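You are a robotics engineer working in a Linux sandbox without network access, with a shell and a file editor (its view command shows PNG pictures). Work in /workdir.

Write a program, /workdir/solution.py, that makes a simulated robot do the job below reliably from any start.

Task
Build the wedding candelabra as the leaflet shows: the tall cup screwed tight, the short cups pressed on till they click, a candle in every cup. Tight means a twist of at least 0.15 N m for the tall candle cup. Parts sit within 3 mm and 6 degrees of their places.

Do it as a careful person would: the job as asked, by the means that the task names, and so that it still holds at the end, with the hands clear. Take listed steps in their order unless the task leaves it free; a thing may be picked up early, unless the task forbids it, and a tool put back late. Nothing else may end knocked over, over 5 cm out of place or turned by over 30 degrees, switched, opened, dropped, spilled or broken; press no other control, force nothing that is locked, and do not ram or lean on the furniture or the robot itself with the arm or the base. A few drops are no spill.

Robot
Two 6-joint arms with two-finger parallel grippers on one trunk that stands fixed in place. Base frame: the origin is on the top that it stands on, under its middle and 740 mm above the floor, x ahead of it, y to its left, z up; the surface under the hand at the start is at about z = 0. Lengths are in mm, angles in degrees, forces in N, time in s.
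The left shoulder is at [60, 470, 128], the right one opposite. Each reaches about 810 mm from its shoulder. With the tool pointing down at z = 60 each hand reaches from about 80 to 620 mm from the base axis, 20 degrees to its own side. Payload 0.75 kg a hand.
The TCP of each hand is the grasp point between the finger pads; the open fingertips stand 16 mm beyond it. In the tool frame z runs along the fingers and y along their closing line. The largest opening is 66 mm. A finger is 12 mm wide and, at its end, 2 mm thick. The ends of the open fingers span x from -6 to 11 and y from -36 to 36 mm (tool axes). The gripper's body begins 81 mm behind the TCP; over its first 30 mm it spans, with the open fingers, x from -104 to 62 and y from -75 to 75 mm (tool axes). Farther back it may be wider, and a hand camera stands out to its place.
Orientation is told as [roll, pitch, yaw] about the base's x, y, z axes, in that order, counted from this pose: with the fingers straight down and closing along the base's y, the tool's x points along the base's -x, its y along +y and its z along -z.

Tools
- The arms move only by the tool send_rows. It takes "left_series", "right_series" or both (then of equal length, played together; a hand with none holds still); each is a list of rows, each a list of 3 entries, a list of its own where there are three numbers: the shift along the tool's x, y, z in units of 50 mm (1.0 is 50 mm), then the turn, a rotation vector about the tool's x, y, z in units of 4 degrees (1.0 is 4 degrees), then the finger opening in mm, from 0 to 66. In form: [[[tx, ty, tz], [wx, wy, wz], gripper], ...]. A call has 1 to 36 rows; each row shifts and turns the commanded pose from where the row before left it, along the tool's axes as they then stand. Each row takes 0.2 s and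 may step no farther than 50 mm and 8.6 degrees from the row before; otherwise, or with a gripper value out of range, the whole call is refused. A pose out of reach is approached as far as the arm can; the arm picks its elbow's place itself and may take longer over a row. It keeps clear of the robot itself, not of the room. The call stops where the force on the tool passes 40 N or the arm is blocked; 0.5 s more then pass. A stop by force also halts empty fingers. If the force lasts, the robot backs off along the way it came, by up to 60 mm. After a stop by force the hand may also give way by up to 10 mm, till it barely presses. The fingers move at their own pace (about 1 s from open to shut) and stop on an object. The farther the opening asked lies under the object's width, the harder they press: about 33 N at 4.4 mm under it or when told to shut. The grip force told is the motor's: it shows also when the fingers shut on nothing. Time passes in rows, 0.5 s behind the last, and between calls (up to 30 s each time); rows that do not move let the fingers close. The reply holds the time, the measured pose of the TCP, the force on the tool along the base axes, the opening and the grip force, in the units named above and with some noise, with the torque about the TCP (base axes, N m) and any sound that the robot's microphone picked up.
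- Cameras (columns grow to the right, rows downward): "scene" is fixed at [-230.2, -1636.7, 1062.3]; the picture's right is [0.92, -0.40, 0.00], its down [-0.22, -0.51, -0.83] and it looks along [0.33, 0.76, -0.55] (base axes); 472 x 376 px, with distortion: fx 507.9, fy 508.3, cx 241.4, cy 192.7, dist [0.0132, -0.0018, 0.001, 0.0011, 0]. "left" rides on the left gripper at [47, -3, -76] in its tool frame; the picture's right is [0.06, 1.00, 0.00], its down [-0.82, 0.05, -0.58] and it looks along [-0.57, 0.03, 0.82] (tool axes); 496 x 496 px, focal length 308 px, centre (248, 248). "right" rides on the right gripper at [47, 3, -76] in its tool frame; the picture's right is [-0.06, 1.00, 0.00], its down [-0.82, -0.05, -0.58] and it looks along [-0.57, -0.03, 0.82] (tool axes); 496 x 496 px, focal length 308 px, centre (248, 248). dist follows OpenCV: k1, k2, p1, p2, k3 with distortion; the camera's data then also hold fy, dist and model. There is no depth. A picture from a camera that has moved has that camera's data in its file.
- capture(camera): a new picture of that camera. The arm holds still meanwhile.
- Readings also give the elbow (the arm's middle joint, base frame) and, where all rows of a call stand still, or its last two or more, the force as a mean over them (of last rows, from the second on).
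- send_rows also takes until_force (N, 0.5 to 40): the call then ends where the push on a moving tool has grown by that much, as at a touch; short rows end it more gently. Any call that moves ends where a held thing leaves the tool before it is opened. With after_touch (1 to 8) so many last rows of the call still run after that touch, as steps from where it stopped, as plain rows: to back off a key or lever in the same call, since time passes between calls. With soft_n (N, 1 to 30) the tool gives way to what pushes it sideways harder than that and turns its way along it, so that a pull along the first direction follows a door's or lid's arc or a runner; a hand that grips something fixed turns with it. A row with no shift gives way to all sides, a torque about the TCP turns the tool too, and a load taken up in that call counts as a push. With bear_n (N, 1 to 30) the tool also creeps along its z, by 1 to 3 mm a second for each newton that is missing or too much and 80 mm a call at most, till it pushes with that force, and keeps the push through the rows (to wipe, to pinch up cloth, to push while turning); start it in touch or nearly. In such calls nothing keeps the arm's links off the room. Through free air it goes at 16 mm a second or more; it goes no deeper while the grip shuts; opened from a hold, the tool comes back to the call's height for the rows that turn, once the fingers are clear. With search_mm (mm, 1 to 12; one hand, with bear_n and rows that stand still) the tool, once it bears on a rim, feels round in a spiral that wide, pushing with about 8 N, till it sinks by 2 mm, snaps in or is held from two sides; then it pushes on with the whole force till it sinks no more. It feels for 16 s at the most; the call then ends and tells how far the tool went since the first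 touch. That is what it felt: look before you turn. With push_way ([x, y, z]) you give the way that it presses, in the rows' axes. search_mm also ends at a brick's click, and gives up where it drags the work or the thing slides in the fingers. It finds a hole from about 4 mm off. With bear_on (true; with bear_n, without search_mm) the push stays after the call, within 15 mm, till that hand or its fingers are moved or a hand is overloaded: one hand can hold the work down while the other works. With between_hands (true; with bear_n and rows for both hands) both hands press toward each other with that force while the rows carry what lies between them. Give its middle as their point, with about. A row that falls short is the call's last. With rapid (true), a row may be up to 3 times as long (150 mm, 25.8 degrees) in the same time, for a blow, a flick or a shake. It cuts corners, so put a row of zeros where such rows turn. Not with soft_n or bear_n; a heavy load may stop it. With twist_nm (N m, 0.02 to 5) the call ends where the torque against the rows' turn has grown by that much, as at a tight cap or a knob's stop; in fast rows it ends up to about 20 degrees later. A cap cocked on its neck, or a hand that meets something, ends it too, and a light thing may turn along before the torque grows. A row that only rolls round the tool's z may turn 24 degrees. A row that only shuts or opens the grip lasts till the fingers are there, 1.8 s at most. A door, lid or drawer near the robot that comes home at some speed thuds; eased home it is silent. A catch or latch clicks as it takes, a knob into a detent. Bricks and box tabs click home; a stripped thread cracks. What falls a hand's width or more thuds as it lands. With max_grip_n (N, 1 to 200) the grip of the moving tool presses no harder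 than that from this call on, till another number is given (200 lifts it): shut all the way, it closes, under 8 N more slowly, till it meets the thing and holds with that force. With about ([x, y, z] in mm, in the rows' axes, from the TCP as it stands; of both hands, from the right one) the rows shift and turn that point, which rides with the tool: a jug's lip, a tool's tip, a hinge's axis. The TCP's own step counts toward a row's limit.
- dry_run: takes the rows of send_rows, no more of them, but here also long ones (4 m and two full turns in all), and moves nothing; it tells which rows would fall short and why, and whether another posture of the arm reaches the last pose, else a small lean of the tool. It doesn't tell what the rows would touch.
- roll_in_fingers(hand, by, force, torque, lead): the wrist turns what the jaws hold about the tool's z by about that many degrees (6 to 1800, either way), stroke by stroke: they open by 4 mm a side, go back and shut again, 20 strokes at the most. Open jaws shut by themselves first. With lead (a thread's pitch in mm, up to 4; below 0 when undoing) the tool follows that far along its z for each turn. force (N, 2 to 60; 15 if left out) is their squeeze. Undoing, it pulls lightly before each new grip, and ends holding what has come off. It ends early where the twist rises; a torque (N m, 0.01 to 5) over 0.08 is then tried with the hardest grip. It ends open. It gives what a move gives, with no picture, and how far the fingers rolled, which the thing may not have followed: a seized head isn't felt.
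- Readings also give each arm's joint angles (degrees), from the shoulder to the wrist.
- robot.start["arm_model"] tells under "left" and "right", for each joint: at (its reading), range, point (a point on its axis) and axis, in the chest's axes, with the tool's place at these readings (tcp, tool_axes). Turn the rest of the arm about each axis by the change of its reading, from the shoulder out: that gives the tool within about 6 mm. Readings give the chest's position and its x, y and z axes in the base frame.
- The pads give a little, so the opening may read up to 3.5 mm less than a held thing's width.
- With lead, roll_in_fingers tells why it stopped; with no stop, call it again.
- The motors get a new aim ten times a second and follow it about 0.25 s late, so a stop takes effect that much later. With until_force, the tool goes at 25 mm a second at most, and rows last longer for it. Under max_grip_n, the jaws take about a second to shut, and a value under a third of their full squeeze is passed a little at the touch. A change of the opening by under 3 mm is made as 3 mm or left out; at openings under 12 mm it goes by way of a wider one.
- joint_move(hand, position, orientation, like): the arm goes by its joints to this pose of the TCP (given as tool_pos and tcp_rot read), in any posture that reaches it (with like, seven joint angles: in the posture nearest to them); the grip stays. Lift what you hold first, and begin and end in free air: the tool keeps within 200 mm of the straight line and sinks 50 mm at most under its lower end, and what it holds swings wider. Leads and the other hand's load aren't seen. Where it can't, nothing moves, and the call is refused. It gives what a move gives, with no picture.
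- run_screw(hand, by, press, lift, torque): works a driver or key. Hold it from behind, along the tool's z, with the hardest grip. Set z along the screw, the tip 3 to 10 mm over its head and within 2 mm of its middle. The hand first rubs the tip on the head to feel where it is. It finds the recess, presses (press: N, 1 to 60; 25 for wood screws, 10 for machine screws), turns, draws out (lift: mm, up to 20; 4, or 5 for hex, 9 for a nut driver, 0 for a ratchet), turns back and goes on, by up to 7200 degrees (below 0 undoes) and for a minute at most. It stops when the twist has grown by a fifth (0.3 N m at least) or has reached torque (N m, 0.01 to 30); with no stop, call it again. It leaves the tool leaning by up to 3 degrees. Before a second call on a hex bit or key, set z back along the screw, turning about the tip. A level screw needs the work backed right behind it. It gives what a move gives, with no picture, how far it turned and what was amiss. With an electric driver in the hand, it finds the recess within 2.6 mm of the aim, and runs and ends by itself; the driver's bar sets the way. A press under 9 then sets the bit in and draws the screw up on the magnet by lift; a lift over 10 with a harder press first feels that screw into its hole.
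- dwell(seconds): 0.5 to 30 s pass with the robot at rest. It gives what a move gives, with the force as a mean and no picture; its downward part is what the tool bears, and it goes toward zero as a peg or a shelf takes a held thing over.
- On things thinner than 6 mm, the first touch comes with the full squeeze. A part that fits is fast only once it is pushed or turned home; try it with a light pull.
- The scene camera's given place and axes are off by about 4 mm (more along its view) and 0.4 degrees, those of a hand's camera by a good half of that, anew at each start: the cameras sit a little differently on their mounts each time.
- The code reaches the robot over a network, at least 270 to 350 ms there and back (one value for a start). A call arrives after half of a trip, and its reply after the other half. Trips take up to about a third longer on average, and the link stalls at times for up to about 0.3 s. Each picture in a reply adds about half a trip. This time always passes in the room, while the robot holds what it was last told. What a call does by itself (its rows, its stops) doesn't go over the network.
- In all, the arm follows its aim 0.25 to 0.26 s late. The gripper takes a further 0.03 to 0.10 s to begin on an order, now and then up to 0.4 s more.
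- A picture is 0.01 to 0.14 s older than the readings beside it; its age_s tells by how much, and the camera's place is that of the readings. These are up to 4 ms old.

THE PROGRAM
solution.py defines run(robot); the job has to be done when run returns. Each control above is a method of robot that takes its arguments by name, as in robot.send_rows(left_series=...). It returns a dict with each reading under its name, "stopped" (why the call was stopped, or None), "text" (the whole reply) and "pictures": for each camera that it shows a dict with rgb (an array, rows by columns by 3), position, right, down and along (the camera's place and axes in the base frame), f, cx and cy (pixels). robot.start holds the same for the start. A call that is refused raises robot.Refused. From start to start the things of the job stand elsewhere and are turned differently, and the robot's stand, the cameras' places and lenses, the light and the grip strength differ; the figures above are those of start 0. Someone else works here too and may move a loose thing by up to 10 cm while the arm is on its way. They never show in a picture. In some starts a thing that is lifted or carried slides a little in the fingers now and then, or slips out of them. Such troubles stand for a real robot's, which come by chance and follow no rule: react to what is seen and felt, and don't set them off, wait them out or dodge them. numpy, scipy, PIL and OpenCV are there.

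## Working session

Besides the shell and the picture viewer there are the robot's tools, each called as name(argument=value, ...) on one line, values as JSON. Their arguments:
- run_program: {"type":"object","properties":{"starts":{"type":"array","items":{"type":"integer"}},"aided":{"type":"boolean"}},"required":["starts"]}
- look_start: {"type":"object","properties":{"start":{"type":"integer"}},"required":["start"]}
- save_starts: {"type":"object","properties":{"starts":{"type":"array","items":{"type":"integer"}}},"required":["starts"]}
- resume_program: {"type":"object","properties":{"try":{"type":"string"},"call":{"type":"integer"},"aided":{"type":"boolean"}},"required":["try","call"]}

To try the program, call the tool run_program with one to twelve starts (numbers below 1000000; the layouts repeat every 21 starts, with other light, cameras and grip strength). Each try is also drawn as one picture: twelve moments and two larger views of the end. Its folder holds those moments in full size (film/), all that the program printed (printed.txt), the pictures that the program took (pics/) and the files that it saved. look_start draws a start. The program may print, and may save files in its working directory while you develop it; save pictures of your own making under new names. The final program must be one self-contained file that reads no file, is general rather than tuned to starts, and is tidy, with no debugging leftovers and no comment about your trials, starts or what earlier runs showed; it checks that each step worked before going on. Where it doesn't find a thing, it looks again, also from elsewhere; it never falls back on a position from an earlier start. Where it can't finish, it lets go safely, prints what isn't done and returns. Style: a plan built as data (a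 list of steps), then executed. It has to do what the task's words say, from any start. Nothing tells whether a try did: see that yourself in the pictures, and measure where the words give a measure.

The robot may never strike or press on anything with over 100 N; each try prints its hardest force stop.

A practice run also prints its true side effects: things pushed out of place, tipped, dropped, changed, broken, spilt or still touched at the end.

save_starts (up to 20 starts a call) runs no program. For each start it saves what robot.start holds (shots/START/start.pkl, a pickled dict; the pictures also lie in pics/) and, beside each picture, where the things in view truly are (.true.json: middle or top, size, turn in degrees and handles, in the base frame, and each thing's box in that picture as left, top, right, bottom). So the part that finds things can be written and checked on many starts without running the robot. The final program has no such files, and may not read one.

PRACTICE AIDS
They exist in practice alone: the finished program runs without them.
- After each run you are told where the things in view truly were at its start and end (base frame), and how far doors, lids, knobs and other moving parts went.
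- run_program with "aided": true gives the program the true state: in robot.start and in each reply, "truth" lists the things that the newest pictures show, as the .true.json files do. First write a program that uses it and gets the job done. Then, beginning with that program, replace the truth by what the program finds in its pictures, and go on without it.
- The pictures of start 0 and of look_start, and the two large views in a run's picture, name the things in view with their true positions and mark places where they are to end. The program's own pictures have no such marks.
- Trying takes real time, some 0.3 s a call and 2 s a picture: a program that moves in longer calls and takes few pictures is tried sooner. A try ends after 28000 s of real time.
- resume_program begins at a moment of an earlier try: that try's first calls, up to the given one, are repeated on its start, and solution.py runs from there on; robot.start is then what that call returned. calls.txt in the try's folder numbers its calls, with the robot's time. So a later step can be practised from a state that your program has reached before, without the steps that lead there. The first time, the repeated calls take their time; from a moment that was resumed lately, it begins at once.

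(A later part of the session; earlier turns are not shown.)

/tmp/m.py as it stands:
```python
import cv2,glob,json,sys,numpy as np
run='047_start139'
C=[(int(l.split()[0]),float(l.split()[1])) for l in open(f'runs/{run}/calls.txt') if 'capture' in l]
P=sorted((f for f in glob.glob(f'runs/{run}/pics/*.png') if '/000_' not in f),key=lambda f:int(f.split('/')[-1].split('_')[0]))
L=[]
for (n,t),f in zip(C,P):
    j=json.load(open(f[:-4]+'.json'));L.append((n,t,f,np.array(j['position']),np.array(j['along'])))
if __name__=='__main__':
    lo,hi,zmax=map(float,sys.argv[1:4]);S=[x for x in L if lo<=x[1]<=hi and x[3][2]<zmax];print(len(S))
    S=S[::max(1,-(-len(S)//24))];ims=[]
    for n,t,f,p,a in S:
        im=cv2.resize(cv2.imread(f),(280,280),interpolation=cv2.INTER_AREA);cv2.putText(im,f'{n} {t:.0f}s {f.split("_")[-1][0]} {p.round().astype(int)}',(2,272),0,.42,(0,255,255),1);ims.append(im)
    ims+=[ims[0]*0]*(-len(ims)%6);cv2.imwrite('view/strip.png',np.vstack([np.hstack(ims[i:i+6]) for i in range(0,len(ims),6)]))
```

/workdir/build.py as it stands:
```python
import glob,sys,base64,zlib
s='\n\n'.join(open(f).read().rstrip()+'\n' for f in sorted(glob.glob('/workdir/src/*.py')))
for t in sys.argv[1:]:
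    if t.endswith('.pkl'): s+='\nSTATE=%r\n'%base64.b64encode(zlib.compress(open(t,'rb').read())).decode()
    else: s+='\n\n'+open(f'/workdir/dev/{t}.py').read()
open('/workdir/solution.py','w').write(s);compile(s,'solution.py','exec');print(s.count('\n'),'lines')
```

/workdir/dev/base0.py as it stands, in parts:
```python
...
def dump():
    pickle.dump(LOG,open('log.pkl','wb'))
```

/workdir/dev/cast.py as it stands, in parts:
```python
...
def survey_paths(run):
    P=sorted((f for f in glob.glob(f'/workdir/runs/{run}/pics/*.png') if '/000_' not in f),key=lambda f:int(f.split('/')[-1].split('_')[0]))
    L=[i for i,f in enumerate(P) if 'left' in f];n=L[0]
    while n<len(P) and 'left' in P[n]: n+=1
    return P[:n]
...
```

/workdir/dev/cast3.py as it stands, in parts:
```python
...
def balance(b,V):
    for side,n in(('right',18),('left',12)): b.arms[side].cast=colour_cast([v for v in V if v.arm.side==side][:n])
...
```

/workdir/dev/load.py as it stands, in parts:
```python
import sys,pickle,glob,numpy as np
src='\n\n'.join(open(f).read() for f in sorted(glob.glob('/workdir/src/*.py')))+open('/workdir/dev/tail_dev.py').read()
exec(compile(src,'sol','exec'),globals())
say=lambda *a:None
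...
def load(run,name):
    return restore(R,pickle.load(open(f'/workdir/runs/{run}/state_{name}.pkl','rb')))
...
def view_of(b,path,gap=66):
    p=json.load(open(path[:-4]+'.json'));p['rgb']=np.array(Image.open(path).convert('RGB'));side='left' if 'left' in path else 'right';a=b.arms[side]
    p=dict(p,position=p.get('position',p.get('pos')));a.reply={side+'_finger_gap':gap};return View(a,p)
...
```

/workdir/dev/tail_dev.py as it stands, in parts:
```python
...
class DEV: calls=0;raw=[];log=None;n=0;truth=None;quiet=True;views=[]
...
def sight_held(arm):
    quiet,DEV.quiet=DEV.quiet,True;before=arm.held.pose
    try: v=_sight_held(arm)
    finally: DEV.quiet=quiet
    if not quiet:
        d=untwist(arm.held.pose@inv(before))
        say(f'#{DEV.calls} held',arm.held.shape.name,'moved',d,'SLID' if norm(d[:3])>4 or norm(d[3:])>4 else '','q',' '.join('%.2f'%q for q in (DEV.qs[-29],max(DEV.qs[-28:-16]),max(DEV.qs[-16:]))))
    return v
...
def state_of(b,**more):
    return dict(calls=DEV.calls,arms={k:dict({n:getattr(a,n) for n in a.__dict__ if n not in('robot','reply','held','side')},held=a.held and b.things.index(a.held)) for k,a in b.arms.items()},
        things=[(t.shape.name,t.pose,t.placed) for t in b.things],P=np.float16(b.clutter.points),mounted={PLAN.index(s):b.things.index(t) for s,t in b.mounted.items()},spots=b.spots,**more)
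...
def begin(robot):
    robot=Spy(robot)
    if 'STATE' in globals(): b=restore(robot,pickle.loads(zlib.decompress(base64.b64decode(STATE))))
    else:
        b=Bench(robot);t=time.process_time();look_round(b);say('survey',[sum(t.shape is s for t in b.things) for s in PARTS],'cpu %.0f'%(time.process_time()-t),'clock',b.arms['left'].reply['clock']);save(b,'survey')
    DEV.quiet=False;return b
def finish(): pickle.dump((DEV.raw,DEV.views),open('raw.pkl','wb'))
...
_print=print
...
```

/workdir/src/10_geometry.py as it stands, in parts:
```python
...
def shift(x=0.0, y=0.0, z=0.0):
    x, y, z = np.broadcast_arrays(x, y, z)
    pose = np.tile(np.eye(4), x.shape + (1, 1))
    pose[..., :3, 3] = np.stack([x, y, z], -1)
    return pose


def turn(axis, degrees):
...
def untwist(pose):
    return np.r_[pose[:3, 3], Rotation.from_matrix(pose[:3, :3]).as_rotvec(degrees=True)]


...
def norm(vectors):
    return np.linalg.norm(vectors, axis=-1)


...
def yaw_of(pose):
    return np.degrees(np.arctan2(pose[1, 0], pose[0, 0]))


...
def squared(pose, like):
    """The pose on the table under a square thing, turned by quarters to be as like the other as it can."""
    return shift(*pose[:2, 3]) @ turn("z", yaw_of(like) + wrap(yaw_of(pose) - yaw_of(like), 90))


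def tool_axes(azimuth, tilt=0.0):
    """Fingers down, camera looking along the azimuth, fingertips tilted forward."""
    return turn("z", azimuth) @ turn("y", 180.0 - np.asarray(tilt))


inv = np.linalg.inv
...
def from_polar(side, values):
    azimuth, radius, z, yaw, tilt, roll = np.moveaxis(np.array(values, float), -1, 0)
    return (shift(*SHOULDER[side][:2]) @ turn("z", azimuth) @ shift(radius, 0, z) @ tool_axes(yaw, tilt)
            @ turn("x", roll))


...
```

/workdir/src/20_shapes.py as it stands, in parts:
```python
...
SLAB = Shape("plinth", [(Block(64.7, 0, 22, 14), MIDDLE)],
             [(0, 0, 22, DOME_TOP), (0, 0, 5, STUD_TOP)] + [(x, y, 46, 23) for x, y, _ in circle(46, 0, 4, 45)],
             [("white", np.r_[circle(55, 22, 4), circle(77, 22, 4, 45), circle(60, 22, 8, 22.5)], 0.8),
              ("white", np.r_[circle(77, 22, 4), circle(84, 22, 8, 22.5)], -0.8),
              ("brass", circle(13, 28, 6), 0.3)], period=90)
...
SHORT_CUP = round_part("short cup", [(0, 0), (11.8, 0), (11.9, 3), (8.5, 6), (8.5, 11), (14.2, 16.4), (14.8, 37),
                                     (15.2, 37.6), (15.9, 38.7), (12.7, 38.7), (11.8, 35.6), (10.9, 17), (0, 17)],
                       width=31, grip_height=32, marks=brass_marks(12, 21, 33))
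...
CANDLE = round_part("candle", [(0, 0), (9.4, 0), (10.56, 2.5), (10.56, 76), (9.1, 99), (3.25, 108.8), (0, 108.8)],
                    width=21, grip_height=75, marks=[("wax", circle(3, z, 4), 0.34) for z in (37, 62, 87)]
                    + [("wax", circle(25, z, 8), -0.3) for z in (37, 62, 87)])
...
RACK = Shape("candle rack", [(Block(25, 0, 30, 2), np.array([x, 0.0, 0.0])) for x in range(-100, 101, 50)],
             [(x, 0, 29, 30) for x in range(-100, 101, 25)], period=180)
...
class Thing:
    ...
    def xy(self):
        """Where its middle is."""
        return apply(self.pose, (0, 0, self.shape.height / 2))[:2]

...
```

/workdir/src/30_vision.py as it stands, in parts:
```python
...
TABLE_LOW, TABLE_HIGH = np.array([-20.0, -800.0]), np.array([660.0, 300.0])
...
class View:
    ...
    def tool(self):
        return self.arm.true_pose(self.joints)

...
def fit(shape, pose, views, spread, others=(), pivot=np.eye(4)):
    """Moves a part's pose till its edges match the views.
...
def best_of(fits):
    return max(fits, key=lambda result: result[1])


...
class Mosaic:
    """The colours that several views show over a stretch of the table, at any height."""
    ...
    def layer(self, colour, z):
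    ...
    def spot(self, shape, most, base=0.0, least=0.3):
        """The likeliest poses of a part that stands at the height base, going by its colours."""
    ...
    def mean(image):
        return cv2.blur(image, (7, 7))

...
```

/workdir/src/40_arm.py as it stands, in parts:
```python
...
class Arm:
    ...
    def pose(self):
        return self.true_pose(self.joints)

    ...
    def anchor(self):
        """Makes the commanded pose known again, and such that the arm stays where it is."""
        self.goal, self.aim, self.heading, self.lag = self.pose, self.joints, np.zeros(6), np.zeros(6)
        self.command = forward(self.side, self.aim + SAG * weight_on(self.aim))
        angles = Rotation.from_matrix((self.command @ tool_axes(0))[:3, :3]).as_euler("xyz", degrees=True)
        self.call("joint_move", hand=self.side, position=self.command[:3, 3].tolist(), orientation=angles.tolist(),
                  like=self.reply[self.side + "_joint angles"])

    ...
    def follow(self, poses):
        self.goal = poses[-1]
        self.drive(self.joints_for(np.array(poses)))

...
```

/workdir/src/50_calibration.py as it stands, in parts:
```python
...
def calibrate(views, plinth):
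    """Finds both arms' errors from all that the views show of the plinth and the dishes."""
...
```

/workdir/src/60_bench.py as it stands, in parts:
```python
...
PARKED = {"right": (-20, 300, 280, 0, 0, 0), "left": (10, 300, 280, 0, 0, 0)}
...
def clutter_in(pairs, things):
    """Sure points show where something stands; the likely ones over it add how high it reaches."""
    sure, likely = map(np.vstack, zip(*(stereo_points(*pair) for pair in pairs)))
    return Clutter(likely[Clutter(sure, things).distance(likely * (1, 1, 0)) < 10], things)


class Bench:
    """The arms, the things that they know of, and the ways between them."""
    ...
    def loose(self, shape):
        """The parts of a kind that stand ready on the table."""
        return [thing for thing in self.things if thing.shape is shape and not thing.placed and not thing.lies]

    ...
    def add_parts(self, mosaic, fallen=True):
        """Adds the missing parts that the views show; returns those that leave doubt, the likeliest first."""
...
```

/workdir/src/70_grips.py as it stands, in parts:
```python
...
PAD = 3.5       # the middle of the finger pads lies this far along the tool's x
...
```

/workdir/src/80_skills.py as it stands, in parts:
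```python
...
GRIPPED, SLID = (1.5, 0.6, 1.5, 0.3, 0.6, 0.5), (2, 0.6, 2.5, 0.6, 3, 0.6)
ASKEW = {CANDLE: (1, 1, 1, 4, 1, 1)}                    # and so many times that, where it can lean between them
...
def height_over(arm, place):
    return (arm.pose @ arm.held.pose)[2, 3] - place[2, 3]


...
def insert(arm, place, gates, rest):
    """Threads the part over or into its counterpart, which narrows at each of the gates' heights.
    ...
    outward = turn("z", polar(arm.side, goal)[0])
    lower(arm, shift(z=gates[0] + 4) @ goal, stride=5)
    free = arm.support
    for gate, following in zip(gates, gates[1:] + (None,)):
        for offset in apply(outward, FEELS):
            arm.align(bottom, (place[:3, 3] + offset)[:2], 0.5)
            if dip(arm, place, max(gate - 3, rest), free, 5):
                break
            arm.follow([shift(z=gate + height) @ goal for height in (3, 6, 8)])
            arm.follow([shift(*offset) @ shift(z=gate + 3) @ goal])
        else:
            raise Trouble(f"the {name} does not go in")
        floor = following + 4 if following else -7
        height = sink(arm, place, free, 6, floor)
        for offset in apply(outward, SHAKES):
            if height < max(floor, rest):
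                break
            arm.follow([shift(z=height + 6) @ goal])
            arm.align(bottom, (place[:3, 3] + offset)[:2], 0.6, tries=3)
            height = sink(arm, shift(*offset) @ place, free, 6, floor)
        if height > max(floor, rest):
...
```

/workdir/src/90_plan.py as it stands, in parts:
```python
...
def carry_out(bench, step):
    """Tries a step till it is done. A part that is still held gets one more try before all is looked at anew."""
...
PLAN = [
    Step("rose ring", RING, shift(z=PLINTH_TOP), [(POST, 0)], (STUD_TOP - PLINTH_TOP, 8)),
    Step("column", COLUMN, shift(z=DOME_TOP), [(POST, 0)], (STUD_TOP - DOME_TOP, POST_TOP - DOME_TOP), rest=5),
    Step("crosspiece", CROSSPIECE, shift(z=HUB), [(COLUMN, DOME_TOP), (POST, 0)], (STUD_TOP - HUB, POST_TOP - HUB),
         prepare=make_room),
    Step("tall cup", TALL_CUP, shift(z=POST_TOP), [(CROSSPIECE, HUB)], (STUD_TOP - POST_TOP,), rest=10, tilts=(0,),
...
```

```bash
cd /workdir && cat > dev/s139.py <<'E'
import sys
sys.path.insert(0,'/workdir/dev');sys.path.insert(0,'/tmp'); from cast3 import *
from load import _print
from m import L
run='047_start139'
class Rb: start=pickle.load(open('/workdir/shots/139/start.pkl','rb'))
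b=Bench(Rb);_print('bias',[a.camera_bias[:3,3] for a in b.arms.values()])
V=[view_of(b,p) for p in survey_paths(run)];balance(b,V)
found=[s for v in V[:18:2] for s in Mosaic([v],TABLE_LOW,TABLE_HIGH).spot(SLAB,1,least=.45)]
p=Thing(SLAB,squared(best_of(found)[0],np.eye(4)),placed=True);calibrate(V,p);b.plinth=p;b.things=[p];m=Mosaic(V,TABLE_LOW,TABLE_HIGH);b.add_parts(m,fallen=False)
c=np.array([t.xy for t in b.loose(CANDLE)]);x,y=np.linalg.svd(c-c.mean(0))[2][0];rack=Thing(RACK,shift(*c.mean(0))@turn('z',np.degrees(np.arctan2(y,x))));b.things.append(rack)
R=[v for v in V if v.arm.side=='right'][:18];Lf=[v for v in V if v.arm.side=='left'];P=[];i=0
while i<len(V)-1:
    a,c=V[i],V[i+1];d=inv(a.camera)@c.camera
    if a.arm is c.arm and 25<norm(d[:3,3])<55 and norm(untwist(d)[3:])<4: P.append((a,c));i+=2
    else: i+=1
b.clutter=clutter_in(P[:15],b.things);wood=ndimage.uniform_filter(m.layer('wood',0.0),25);s=m.grid[::8,::8][wood[::8,::8]>.6];b.spots=s[(abs(s-(300,p.xy[1]/2-100))<(190,330)).all(1)]
F={n:f for n,t,f,_,_ in L};W=[view_of(b,F[n],19.5) for n in(1236,1238)]
cup,q=fit(SHORT_CUP,shift(p.xy[0],p.xy[1]-85,116),W,(3.5,3.5,.6,0,0,0));_print('plinth',p.xy,yaw_of(p.pose),'cup',cup[:3,3],q)
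p.pose=shift(cup[0,3]+.5,cup[1,3]+85)@turn('z',0)
b.mounted={s:Thing(s.shape,p.pose@s.seat,True) for s in PLAN[:-2]}
v=view_of(b,F[1234],19.5);g=shift(z=75)@tool_axes(0,30)@shift(-PAD);h,q=fit(CANDLE,v.tool@inv(g),[v],GRIPPED,pivot=g);held=Thing(CANDLE,inv(v.tool)@h);_print('held',held.pose[:3,3],q)
b.things=[p,rack,*b.mounted.values(),Thing(CANDLE,shift(242,-464)),held];b.arms['right'].held=held;b.arms['right'].opening=0.;b.arms['left'].opening=30.
DEV.calls=1234;pickle.dump(state_of(b),open('/tmp/state139.pkl','wb'))
E
python3 dev/s139.py && cat > dev/tail_139.py <<'E'
def run(robot):
    try:
        b=begin(robot)
        for a in b.arms.values():
            if a.side=='right': a.anchor()
            else: a.goal=from_polar('left',PARKED['left'])
        carry_out(b,PLAN[-2]);say('truth',[(t['name'],t['centre']) for t in DEV.truth or [] if t['name']=='dinner candle'])
    except Exception as e: say(traceback.format_exc());_print('EXC',repr(e))
    finish()
_dip=dip
def dip(*a):
    DEV.dips=getattr(DEV,'dips',0)+1
    if DEV.dips>8: raise KeyError('enough')
    r=_dip(*a);say('DIP',r,'free %.1f'%a[3],'height %.1f'%height_over(a[0],a[1]));return r
E
python3 - <<'E'
import sys
sys.path.insert(0,'/workdir/dev'); from sub import *
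sub('80','''            arm.follow([shift(z=gate + height) @ goal for height in (3, 6, 8)])
''','''            arm.follow([shift(z=gate + height) @ goal for height in (3, 6, 8)])
            if arm.held.shape in ASKEW:
                sight_held(arm)
                bottom, goal = arm.held.pose[:3, 3], place @ inv(arm.held.pose)
''')
E
python3 build.py tail_dev tail_139 /tmp/state139.pkl
```

```text
bias [array([ 0.8, -0.6, -0.8]), array([ 0.5, -0.4,  0.1])]
plinth [ 357.1 -129.5] 0.06285515414624182 cup [ 355.5 -216.7  115.8] 0.9222222222222223
held [42.1 -0.1 64.3] 0.9318181818181818
2064 lines
```

```bash
cd /workdir && ls && ls bak && ls runs | tail -15 && diff -r src bak/src_047
```

```text
bak
build.py
dev
mont.py
pics
runs
shots
solution.py
src
start0
view
solution_038.py
solution_043.py
solution_045.py
solution_047.py
src_029
src_034
src_035
src_037
src_038
src_043
src_045
src_047
046_start147
046_start148
046_start156
047_start122
047_start138
047_start139
047_start140
047_start141
047_start142
047_start143
047_start144
047_start145
047_start146
047_start149
047_start150
diff -r src/20_shapes.py bak/src_047/20_shapes.py
94c94
<         colour, radius, half = "lit wax" if self is CANDLE else "brass", self.width / 2, self.height / 2
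---
>         colour, radius, half = self.marks[0][0], self.width / 2, self.height / 2
diff -r src/30_vision.py bak/src_047/30_vision.py
43c43
<     """How much pixels of these tones look like brass, white, pink, green, wax, lit wax or wood, from 0 to 1."""
---
>     """How much pixels of these tones look like brass, white, pink, green, wax or wood, from 0 to 1."""
55,56d54
<     if colour == "lit wax":
<         return np.maximum(likeness("wax", seen), ramp(bright, -0.15, 0) * ramp(warm, 0.1, 0.06))
222c220
<     A part that lies has more ways to fit by chance, and so counts for less; so does a candle seen from one side only.
---
>     A part that lies has more ways to fit by chance, and so counts for less.
225d222
<     one_sided = shape is CANDLE and all(norm(view.camera[:3, 3] - views[0].camera[:3, 3]) < 70 for view in views)
233c230
<         found.append((Thing(kind, pose), quality - 0.1 * lying - 0.2 * one_sided))
---
>         found.append((Thing(kind, pose), quality - 0.1 * lying))
diff -r src/80_skills.py bak/src_047/80_skills.py
175,177d174
<             if arm.held.shape in ASKEW:
<                 sight_held(arm)
<                 bottom, goal = arm.held.pose[:3, 3], place @ inv(arm.held.pose)
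```

resume_program(try="047_start139", call=1234, aided=true)

```text
start 139: the program ran to its end; ended at 1985 s after 31 calls; force stops 0; side effects: none; picture: runs/049_start139/film.png
truly, at the start (base frame, mm): marble plinth middle [360.0, -130.0, 58.0], turned -90.0 degrees; rose ring middle [455.0, -315.0, 19.0], turned -90.0 degrees; candelabra column middle [250.0, -21.0, 28.0], turned -169.0 degrees; candelabra crosspiece middle [283.0, -317.0, 18.0], turned -42.0 degrees; drip dish middle [239.0, 61.0, 7.0], turned 44.0 degrees; drip dish middle [240.0, 200.0, 7.0], turned -113.0 degrees; drip dish middle [352.0, 101.0, 7.0], turned 29.0 degrees; drip dish middle [479.0, -99.0, 7.0], turned -15.0 degrees; dinner candle middle [451.0, -5.0, 63.0], turned -99.0 degrees; dinner candle middle [459.0, 44.0, 63.0], turned -99.0 degrees; dinner candle middle [467.0, 93.0, 63.0], turned -99.0 degrees; dinner candle middle [476.0, 143.0, 63.0], turned -99.0 degrees; dinner candle middle [484.0, 192.0, 63.0], turned -99.0 degrees; tall candle cup middle [351.0, -533.0, 30.0], turned 130.0 degrees; short candle cup middle [330.0, -17.0, 20.0], turned -4.0 degrees; short candle cup middle [380.0, -20.0, 20.0], turned -174.0 degrees
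truly, at the end (base frame, mm): marble plinth middle [360.0, -132.0, 58.0], turned -90.0 degrees; rose ring middle [360.0, -131.0, 43.0], turned -90.0 degrees; candelabra column middle [360.0, -132.0, 62.0], turned -170.0 degrees; candelabra crosspiece middle [359.0, -132.0, 108.0], turned 0.0 degrees; drip dish middle [360.0, -46.0, 118.0], turned 34.0 degrees; drip dish middle [275.0, -131.0, 118.0], turned -145.0 degrees; drip dish middle [359.0, -218.0, 118.0], turned 19.0 degrees; drip dish middle [445.0, -132.0, 118.0], turned -26.0 degrees; dinner candle middle [360.0, -47.0, 189.0], turned -110.0 degrees; dinner candle middle [444.0, -132.0, 189.0], turned -139.0 degrees; dinner candle middle [359.0, -217.0, 189.0], turned -179.0 degrees; dinner candle middle [244.0, -465.0, 55.0], turned 13.0 degrees; dinner candle middle [360.0, -132.0, 198.0], turned -163.0 degrees; tall candle cup middle [360.0, -132.0, 135.0], turned 166.0 degrees; short candle cup middle [444.0, -132.0, 136.0], turned -104.0 degrees; short candle cup middle [360.0, -47.0, 136.0], turned -173.0 degrees
```

```bash
cd /workdir && sed -n 100,260p src/80_skills.py
```

```text
    shown = np.array([view.shows(view.pixels(apply(inv(pose @ arm.mount), points))).mean() for pose in poses])
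    free = arm.reaches(poses) & (bench.room(arm, poses, arm.gap, bench.standing(), arm.held) > 12)
    merit = np.where(free, shown - norm(offsets) / 250, -np.inf)
    first = merit.argmax()
    second = np.where(norm(offsets[:, :2] - offsets[first, :2]) > 40, merit, -np.inf).argmax()
    return [poses[i] for i in (second, first) if free[i] and shown[i] > 0.3]


def sight_seat(bench, arm, step):
    """Brings the part over its place and measures that place, by the parts that guide it there."""
    def guide_at(shape, z):
        return Thing(shape, shift(*seat[:2, 3], z + seat[2, 3] - step.seat[2, 3]) @ turn("z", yaw_of(seat)))

    seat, views = bench.seat(step), []
    view = sight_held(arm)
    place = easiest_turn(bench, arm, seat, step.entry)
    if place is None:
        raise Trouble(f"the {step.shape.name} cannot be put in as it is held")
    above = shift(z=step.entry + 24) @ place @ inv(arm.held.pose)
    for pose in vantages(bench, arm, view, above, guide_at(*step.guides[0])) + [above]:
        bench.travel(arm, pose)
        views.append(sight_held(arm))
    spin, found = inv(seat) @ place, []
    for shape, z in step.guides:
        guide, spread = guide_at(shape, z), 1.0 if found else 3.5
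        pose, quality = fit(shape, guide.pose, views, (spread, spread, 0.6, 0, 0, 0), found)
        if quality < 0.35:
            raise Trouble(f"the {shape.name} is not seen where the {step.shape.name} belongs")
        seat = pose @ inv(guide.pose) @ seat
        found.append(Thing(shape, pose))
    return seat @ spin


def height_over(arm, place):
    return (arm.pose @ arm.held.pose)[2, 3] - place[2, 3]


def dip(arm, place, height, free, push):
    """Lowers the part by the shoulder alone, which keeps it from drifting; says whether it got down to the height."""
    step = -2.0 / arm.slope(LIFT, arm.held.pose[:3, 3])[2]
    arm.turn_only({LIFT: step})
    for _ in range(12):
        if height_over(arm, place) < height or arm.support > free + push:
            break
        arm.drive([arm.aim + step * np.eye(6)[LIFT]])
    return height_over(arm, place) < height


def sink(arm, place, free, push, floor=-7.0):
    """Lowers the part till it bears with the push, or to the floor; returns how far above its place it is then."""
    goal = place @ inv(arm.held.pose)
    aim = height_over(arm, place)
    while aim > floor - 24 and height_over(arm, place) > floor:
        aim -= 4.0 if aim > floor + 16 else 2.0
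        arm.follow([shift(z=aim) @ goal])
        if arm.support > free + push:
            break
    return height_over(arm, place)


def insert(arm, place, gates, rest):
    """Threads the part over or into its counterpart, which narrows at each of the gates' heights.

    It is to come to rest no higher than given.
    """
    name, bottom, goal = arm.held.shape.name, arm.held.pose[:3, 3], place @ inv(arm.held.pose)
    outward = turn("z", polar(arm.side, goal)[0])
    lower(arm, shift(z=gates[0] + 4) @ goal, stride=5)
    free = arm.support
    for gate, following in zip(gates, gates[1:] + (None,)):
        for offset in apply(outward, FEELS):
            arm.align(bottom, (place[:3, 3] + offset)[:2], 0.5)
            if dip(arm, place, max(gate - 3, rest), free, 5):
                break
            arm.follow([shift(z=gate + height) @ goal for height in (3, 6, 8)])
            if arm.held.shape in ASKEW:
                sight_held(arm)
                bottom, goal = arm.held.pose[:3, 3], place @ inv(arm.held.pose)
            arm.follow([shift(*offset) @ shift(z=gate + 3) @ goal])
        else:
            raise Trouble(f"the {name} does not go in")
        floor = following + 4 if following else -7
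        height = sink(arm, place, free, 6, floor)
        for offset in apply(outward, SHAKES):
            if height < max(floor, rest):
                break
            arm.follow([shift(z=height + 6) @ goal])
            arm.align(bottom, (place[:3, 3] + offset)[:2], 0.6, tries=3)
            height = sink(arm, shift(*offset) @ place, free, 6, floor)
        if height > max(floor, rest):
            raise Trouble(f"the {name} sticks {height:.0f} mm above its place")
    if height < floor and arm.support < free + 4:
        raise Trouble(f"the {name} meets nothing in its place")


def push_down(arm):
    """Pushes straight down on what the tool bears on, harder and harder, till it clicks or the tool slips."""
    start = arm.pose[:3, 3]
    arm.aim, arm.heading = arm.joints, np.eye(6)[LIFT]
    for push in range(6, 60, 3):
        if arm.clicked or arm.support > 30 or norm(arm.pose[:3, 3] - start) > (8 if arm.held else 2.5):
            break
        arm.drive([arm.aim], push)
        arm.learn(0.6, (ELBOW, WRIST))
    arm.turn_only({})


def press_home(bench, cup):
    """Unless the cup has clicked, presses it down with a fingertip on either side of its rim."""
    if any(arm.clicked for arm in bench.arms.values()):
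        return
    arm, tips = bench.arms["right"], np.array([7.0, 0, 16])
    rim = shift(*apply(cup.pose, (0, 0, cup.shape.height)))
    goals = rim @ tool_axes(polar(arm.side, rim)[0], np.arange(6, 30, 2)) @ shift(*-tips)
    goal = goals[arm.reaches(shift(z=32) @ goals).argmax()]
    bench.travel(arm, shift(z=24) @ goal)
    arm.set_fingers(25.5)
    lower(arm, shift(z=6) @ goal)
    free = arm.support
    arm.align(tips, cup.xy, 0.6)
    for depth in range(-3, 18, 3):
        arm.follow([shift(z=-depth) @ goal])
        if arm.support > free + 5 or (depth > 0 and arm.miss()[2] > 5):
            break
    push_down(arm)
    arm.goal = arm.pose
    rise(arm, 35)
    if not arm.clicked:
        raise Trouble(f"the {cup.shape.name} does not click")


def start_thread(arm):
    arm.turn_only({})
    arm.roll_to(STROKE)


def screw_tight(bench, cup):
    """Turns the cup down its thread, stroke by stroke, till it bears the twist that counts as tight."""
    arm, frictions = bench.arms["right"], [0.06]
    cup.pose = shift(*cup.pose[:3, 3]) @ turn("z", polar(arm.side, cup.pose)[0])
    close_on(bench, arm, cup, shift(z=cup.shape.grip_height - 5) @ tool_axes(0))
    arm.turn_only({})
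    for _ in range(14):
        arm.roll_to(STROKE, twist_nm=TIGHT)
        if np.degrees(arm.aim[ROLL]) > STROKE - 1:
            frictions.append(arm.twisting)
        elif bears_twist(arm, np.median(frictions) + TIGHT):
            cup.pose[2, 3] = POST_TOP
            return step_back(arm, cup.shape)
        arm.set_fingers(release_for(cup.shape))
        arm.roll_to(-STROKE)
        arm.set_fingers(0)
        if not arm.grips(cup.shape):
            break
    step_back(arm, cup.shape)
    raise Trouble(f"the {cup.shape.name} does not get tight")


def bears_twist(arm, torque):
    """Turns on in small steps; says whether the twist rises to the torque."""
    for _ in range(16):
```

```bash
cd /workdir && ls runs/049_start139 runs/049_start139/pics | head -40; cat runs/049_start139/printed.txt | head -40; cat runs/049_start139/log.txt | cut -c1-220 | head -80; cat dev/tail_139.py 2>/dev/null | head -60
```

```text
runs/049_start139:
calls.txt
film
film.png
fit001.jpg
fit002.jpg
log.txt
pics
printed.txt
raw.pkl
solution.py

runs/049_start139/pics:
1301_right.json
1301_right.png
1303_right.json
1303_right.png
1305_right.json
1305_right.png
1307_right.json
1307_right.png
1309_right.json
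1309_right.png
1333_right.json
1333_right.png
#1235 r n0 at [149.3 -55.9  48.6] miss [ 0.8 -0.3  0.8] F [ 1.9 -0.5  0.4] S0.0 gap 17.8   
>> sight_seat 
#1236 held candle moved [-0.2 -0.0  0.2 -0.0  0.2 -0.0]  q 0.94 0.95 0.95
#1237 r n26 at [ 296.7 -209.9  177.8] miss [-1.3 -1.4 -0.9] F [ 5.1 -0.6  2.0] S-0.3 gap 17.8   
#1238 held candle moved [ 0.6  0.1 -0.5 -0.2 -0.3  0.0]  q 0.89 0.92 0.89
#1239 r n7 at [ 354.1 -277.5  179.7] miss [-0.2 -0.7  0.9] F [ 1.0  0.1 -1.5] S-1.9 gap 17.8   
#1240 held candle moved [ 0.3 -0.0 -0.3  0.1 -0.4 -0.0]  q 0.89 0.91 0.92
#1241 r n5 at [ 357.0 -215.9  178.8] miss [ 1.5 -0.2 -0.1] F [-4.9 -0.2 -2.8] S-1.4 gap 17.8   
#1242 held candle moved [ 0.2  0.0 -0.2  0.0 -0.1  0.0]  q 0.85 0.86 0.88
   fit1 short cup q0.93 d [-0.5 -0.3  0.0  0.0 -0.0 -0.0] at [ 355.5 -217.0  116.0] lean 0.0 yaw -0.0
>> insert candle [ 355.5 -217.0  132.7] held [42.4  0.1 64.0 -0.1 29.9  0.0]
#1243 r n1 at [ 355.8 -215.7  175.5] miss [1.1 0.8 0.6] F [-4.3  1.4 -3.1] S-1.4 gap 17.8   
#1244 r n1 at [ 354.3 -216.8  170.0] miss [-0.8  1.0 -0.9] F [ 0.6 -0.4  1.7] S1.1 gap 17.8   
#1245 r n1 at [ 355.1 -216.3  166.9] miss [0.1 0.8 0.0] F [ 1.5 -0.4  1.6] S0.8 gap 17.8   
#1246 r n1 at [ 355.6 -216.0  162.8] miss [ 0.7  0.7 -0.0] F [ 0.8 -0.0  2.8] S2.1 gap 17.8   
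#1247 r n1 at [ 354.6 -216.9  156.9] miss [-0.6  0.7 -1.8] F [0.3 0.0 2.1] S1.7 gap 17.8   
#1248 r n1 at [ 356.7 -218.2  156.8] miss [ 0.1 -1.7 -2.0] F [ 2.4 -0.2  0.6] S-0.5 gap 17.8   
#1249 r n1 at [ 354.4 -215.5  157.0] miss [ 0.2  1.8 -1.7] F [ 2.4 -0.6  0.8] S0.0 gap 17.8   
#1250 r n1 at [ 355.8 -217.3  156.8] miss [ 0.1 -0.4 -2.0] F [ 2.6 -0.1  1.2] S0.3 gap 17.8   
#1251 r n1 at [ 355.9 -216.9  156.6] miss [ 0.4 -0.2 -2.2] F [-0.8  0.6  1.5] S1.5 gap 17.8   
#1252 r n1 at [ 356.3 -217.0  153.2] miss [ 0.6 -0.5 -5.5] F [-2.2  0.1 -0.6] S0.1 gap 17.8   
#1253 r n1 at [ 356.5 -216.9  152.8] miss [ 0.8 -0.5 -5.9] F [-0.1 -0.2  2.1] S1.8 gap 17.8   
#1254 r n1 at [ 356.7 -216.8  150.4] miss [ 1.0 -0.7 -8.4] F [-1.5  0.1 -0.7] S-0.3 gap 17.8   
DIP True free 1.7 height 17.6
#1255 r n1 at [ 355.5 -217.7  144.7] miss [-0.4 -0.5 -1.7] F [ 5.9 -0.1  2.3] S0.6 gap 17.8   
#1256 r n1 at [ 355.0 -217.7  139.9] miss [-0.9 -0.2 -2.5] F [1.4 0.7 1.4] S1.1 gap 17.8   
#1257 r n1 at [ 355.0 -217.7  138.0] miss [-0.8 -0.2 -0.4] F [0.9 0.3 2.2] S1.7 gap 17.8   
#1258 r n1 at [ 355.2 -217.6  136.3] miss [-0.6 -0.3 -0.1] F [-0.1 -0.4  1.9] S1.5 gap 17.8   
#1259 r n1 at [ 355.2 -218.1  134.1] miss [-0.9 -0.6 -0.3] F [0.7 0.4 3.1] S2.6 gap 17.8   
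#1260 r n1 at [ 356.1 -217.4  133.3] miss [ 0.2 -0.7  0.9] F [0.7 0.3 7.4] S6.6 gap 17.8   
#1261 r n1 at [ 357.5 -216.1  133.2] miss [ 2.1 -0.6  2.9] F [ 1.1 -0.7 10.8] S10.0 gap 18.1   
>> let_go candle at [ 355.5 -217.0  132.7] off [2.0 0.9 0.5]
#1262 r n1 at [ 361.1 -213.9  210.1] miss [ 1.4 -1.2  3.1] F [ 3.3 -0.1  4.4] S3.3 gap 18.1   
#1263 r n1 at [ 361.0 -213.7  210.2] miss [ 1.4 -1.0  3.2] F [-0.6  0.7  0.0] S-0.0 gap 30.0   
#1264 r n14 at [ 360.1 -214.6  278.0] miss [-1.3 -0.2 -0.9] F [-3.8 -0.8 -3.4] S-1.6 gap 30.0   
>> confirm 
#1265 look ('ner candle', [359.0, -217.0, 189.0], -179.0, 0) ('drip dish', [359.0, -218.0, 118.0], 19.0, 0) ('ble plinth', [360.0, -132.0, 58.0], -90.0, 0)
   fit2 candle q0.90 d [-0.1 -0.8  1.3  0.0  0.0 -0.0] at [ 355.9 -217.7  134.0] lean 0.0 yaw 40.0
truth [('dinner candle', [360.0, -47.0, 189.0]), ('dinner candle', [444.0, -132.0, 189.0]), ('dinner candle', [359.0, -217.0, 189.0]), ('dinner candle', [244.0, -465.0, 55.0]), ('dinner candle', [360.0, -132.0, 198.0])]
def run(robot):
    try:
        b=begin(robot)
        for a in b.arms.values():
            if a.side=='right': a.anchor()
            else: a.goal=from_polar('left',PARKED['left'])
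        carry_out(b,PLAN[-2]);say('truth',[(t['name'],t['centre']) for t in DEV.truth or [] if t['name']=='dinner candle'])
    except Exception as e: say(traceback.format_exc());_print('EXC',repr(e))
    finish()
_dip=dip
def dip(*a):
    DEV.dips=getattr(DEV,'dips',0)+1
    if DEV.dips>8: raise KeyError('enough')
    r=_dip(*a);say('DIP',r,'free %.1f'%a[3],'height %.1f'%height_over(a[0],a[1]));return r
```

View /workdir/runs/049_start139/film.png

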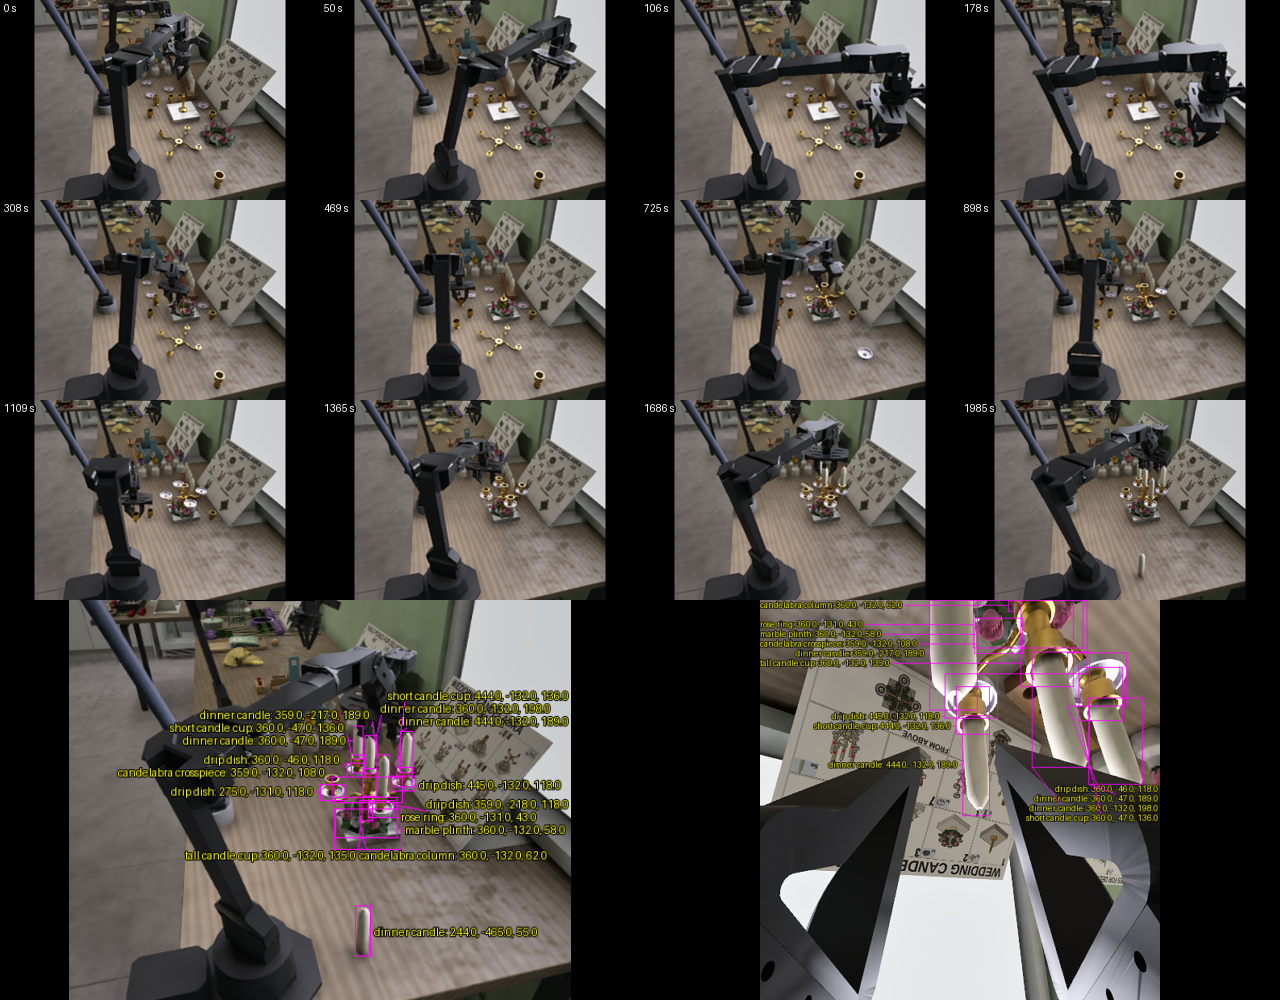

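```bash
cd /workdir && python3 build.py && cp solution.py bak/solution_050.py && rm -rf bak/src_050 && cp -r src bak/src_050 && wc -l solution.py && awk 'length>120' solution.py | wc -l && grep -nE "DEV|pickle|open\(|truth|sleep" solution.py; python3 -m pyflakes solution.py 2>&1 | head; python3 -c "import ast;ast.parse(open('solution.py').read())"; diff solution.py bak/solution_047.py; grep -n "def sight_held" -A34 solution.py; grep -n "def follow" -A28 solution.py; grep -n "^ASKEW" solution.py; grep -n "def identify" -A20 solution.py; grep -n "identify(" solution.py
```

```text
1942 lines
1942 solution.py
0
python3.13: No module named pyflakes
239c239
<         colour, radius, half = "lit wax" if self is CANDLE else "brass", self.width / 2, self.height / 2
---
>         colour, radius, half = self.marks[0][0], self.width / 2, self.height / 2
390c390
<     """How much pixels of these tones look like brass, white, pink, green, wax, lit wax or wood, from 0 to 1."""
---
>     """How much pixels of these tones look like brass, white, pink, green, wax or wood, from 0 to 1."""
402,403d401
<     if colour == "lit wax":
<         return np.maximum(likeness("wax", seen), ramp(bright, -0.15, 0) * ramp(warm, 0.1, 0.06))
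569c567
<     A part that lies has more ways to fit by chance, and so counts for less; so does a candle seen from one side only.
---
>     A part that lies has more ways to fit by chance, and so counts for less.
572d569
<     one_sided = shape is CANDLE and all(norm(view.camera[:3, 3] - views[0].camera[:3, 3]) < 70 for view in views)
580c577
<         found.append((Thing(kind, pose), quality - 0.1 * lying - 0.2 * one_sided))
---
>         found.append((Thing(kind, pose), quality - 0.1 * lying))
1611,1613d1607
<             if arm.held.shape in ASKEW:
<                 sight_held(arm)
<                 bottom, goal = arm.held.pose[:3, 3], place @ inv(arm.held.pose)
1507:def sight_held(arm):
1508-    """Looks how the part lies in the fingers, in case it has slid; returns the view, without the part."""
1509-    def refit(spread, sunk=0, swung=0):
1510-        pose = shift(z=-sunk) @ view.tool @ turn("y", swung) @ thing.pose
1511-        spread = np.multiply(spread, ASKEW.get(thing.shape, 1))
1512-        return fit(thing.shape, pose, [view], spread, pivot=inv(pose) @ view.tool)
1513-
1514-    view, thing = arm.look(), arm.held
1515-    pose, quality = refit(GRIPPED)
1516-    slid = best_of(refit(GRIPPED, sunk) for sunk in SINKS)
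1517-    turned = best_of(refit(SLID, sunk, swung) for sunk, swung in product((0, 5, 10, 15), SWINGS))
1518-    for (other, rival), margin in ((slid, 0.1), (turned, 0.15)):
1519-        if rival > quality + margin:
1520-            pose, quality = other, rival
1521-    if quality < 0.3 or not arm.grips(thing.shape):
1522-        raise Trouble(f"the {thing.shape.name} is not seen in the fingers")
1523-    thing.pose = inv(view.tool) @ pose
1524-    view.cover(thing.shape, pose)
1525-    return view
1526-
1527-
1528-def vantages(bench, arm, view, above, guide):
1529-    """Two tool poses near the one above the seat, from which the camera sees the guide past the part in the hand."""
1530-    ahead = turn("z", yaw_of(above) + 180)
1531-    forth, aside = (-90, -65, -40, -20, 0, 20, 40), (-100, -70, -45, -25, 0, 25, 45, 70, 100)
1532-    offsets = np.array(list(product(forth, aside, (0, 25))), float)
1533-    poses = shift(*apply(ahead, offsets).T) @ above
1534-    points = apply(guide.pose, guide.shape.edges(apply(inv(guide.pose), (above @ arm.mount)[:3, 3]))[0])
1535-    points = np.vstack([points + step for step in circle(5, 0, 4)])
1536-    shown = np.array([view.shows(view.pixels(apply(inv(pose @ arm.mount), points))).mean() for pose in poses])
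1537-    free = arm.reaches(poses) & (bench.room(arm, poses, arm.gap, bench.standing(), arm.held) > 12)
1538-    merit = np.where(free, shown - norm(offsets) / 250, -np.inf)
1539-    first = merit.argmax()
1540-    second = np.where(norm(offsets[:, :2] - offsets[first, :2]) > 40, merit, -np.inf).argmax()
1541-    return [poses[i] for i in (second, first) if free[i] and shown[i] > 0.3]
820:    def follow(self, poses):
821-        self.goal = poses[-1]
822-        self.drive(self.joints_for(np.array(poses)))
823-
824-    def learn(self, gain=0.5, joints=(LIFT, ELBOW, WRIST)):
825-        """Adds a share of the joints' present miss to their lead."""
826-        self.lag = (self.lag + gain * (self.aim - self.joints) * np.isin(range(6), joints)).clip(-0.03, 0.03)
827-
828-    def slope(self, joint, point):
829-        """How a point that rides with the tool moves for a radian of one joint."""
830-        return (apply(self.true_pose(self.joints + 1e-4 * np.eye(6)[joint]), point) - apply(self.pose, point)) / 1e-4
831-
832-    def turn_only(self, turns, kept=()):
833-        """Turns some joints, {joint: radians}, from where they are. The others rest; the kept ones keep their aims."""
834-        self.aim, self.heading = np.where(np.isin(range(6), kept), self.aim, self.joints), np.zeros(6)
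835-        self.drive([self.aim + [turns.get(joint, 0.0) for joint in range(6)]])
836-
837-    def roll_to(self, degrees, **options):
838-        """Turns the last joint alone."""
839-        aims = np.tile(self.aim, (int(abs(degrees - np.degrees(self.aim[ROLL])) / 8.2) + 1, 1))
840-        aims[:, ROLL] = np.linspace(self.aim[ROLL], np.radians(degrees), len(aims) + 1)[1:]
841-        self.goal = self.true_pose(aims[-1])
842-        self.drive(aims, **options)
843-
844-    def align(self, point, target, tolerance, tries=8):
845-        """Brings a point that rides with the tool over a target, by the waist and the wrist alone."""
846-        for attempt in range(tries):
847-            slopes = np.array([self.slope(joint, point)[:2] for joint in (WAIST, WRIST)])
848-            turns = np.linalg.solve(slopes.T, target - apply(self.pose, point)[:2])
1441:ASKEW = {CANDLE: (1, 1, 1, 4, 1, 1)}                    # and so many times that, where it can lean between them
566:def identify(shape, guess, lying, views, others):
567-    """The part of this shape, or of one of its colour, that best fits the views near a pose; and how well it does.
568-
569-    A part that lies has more ways to fit by chance, and so counts for less; so does a candle seen from one side only.
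570-    """
571-    views, found = nearest_views(views, shape, guess), []
572-    one_sided = shape is CANDLE and all(norm(view.camera[:3, 3] - views[0].camera[:3, 3]) < 70 for view in views)
573-    for kind in BRASS if shape in BRASS else [shape]:
574-        yaws, slides = ((0, 180), (-20, 0, 20)) if kind is CANDLE else (range(0, 360, 30), (0,))
575-        fallen = (guess @ turn("z", yaw) @ shift(slide) @ kind.on_side(prop)
576-                  for yaw, slide, prop in product(yaws, slides, (0, 20, -20)))
577-        pose, quality = best_of(fit_loose(Thing(kind, start), views) for start in (fallen if lying else [guess]))
578-        if lying:
579-            pose, quality = fit_loose(Thing(kind, pose), views, others)
580-        found.append((Thing(kind, pose), quality - 0.1 * lying - 0.2 * one_sided))
581-    return best_of(found)
582-
583-
584-class Mosaic:
585-    """The colours that several views show over a stretch of the table, at any height."""
586-    CELL = 3.0
566:def identify(shape, guess, lying, views, others):
1263:            found = [identify(shape, guess, lying, mosaic.views, self.standing())
```

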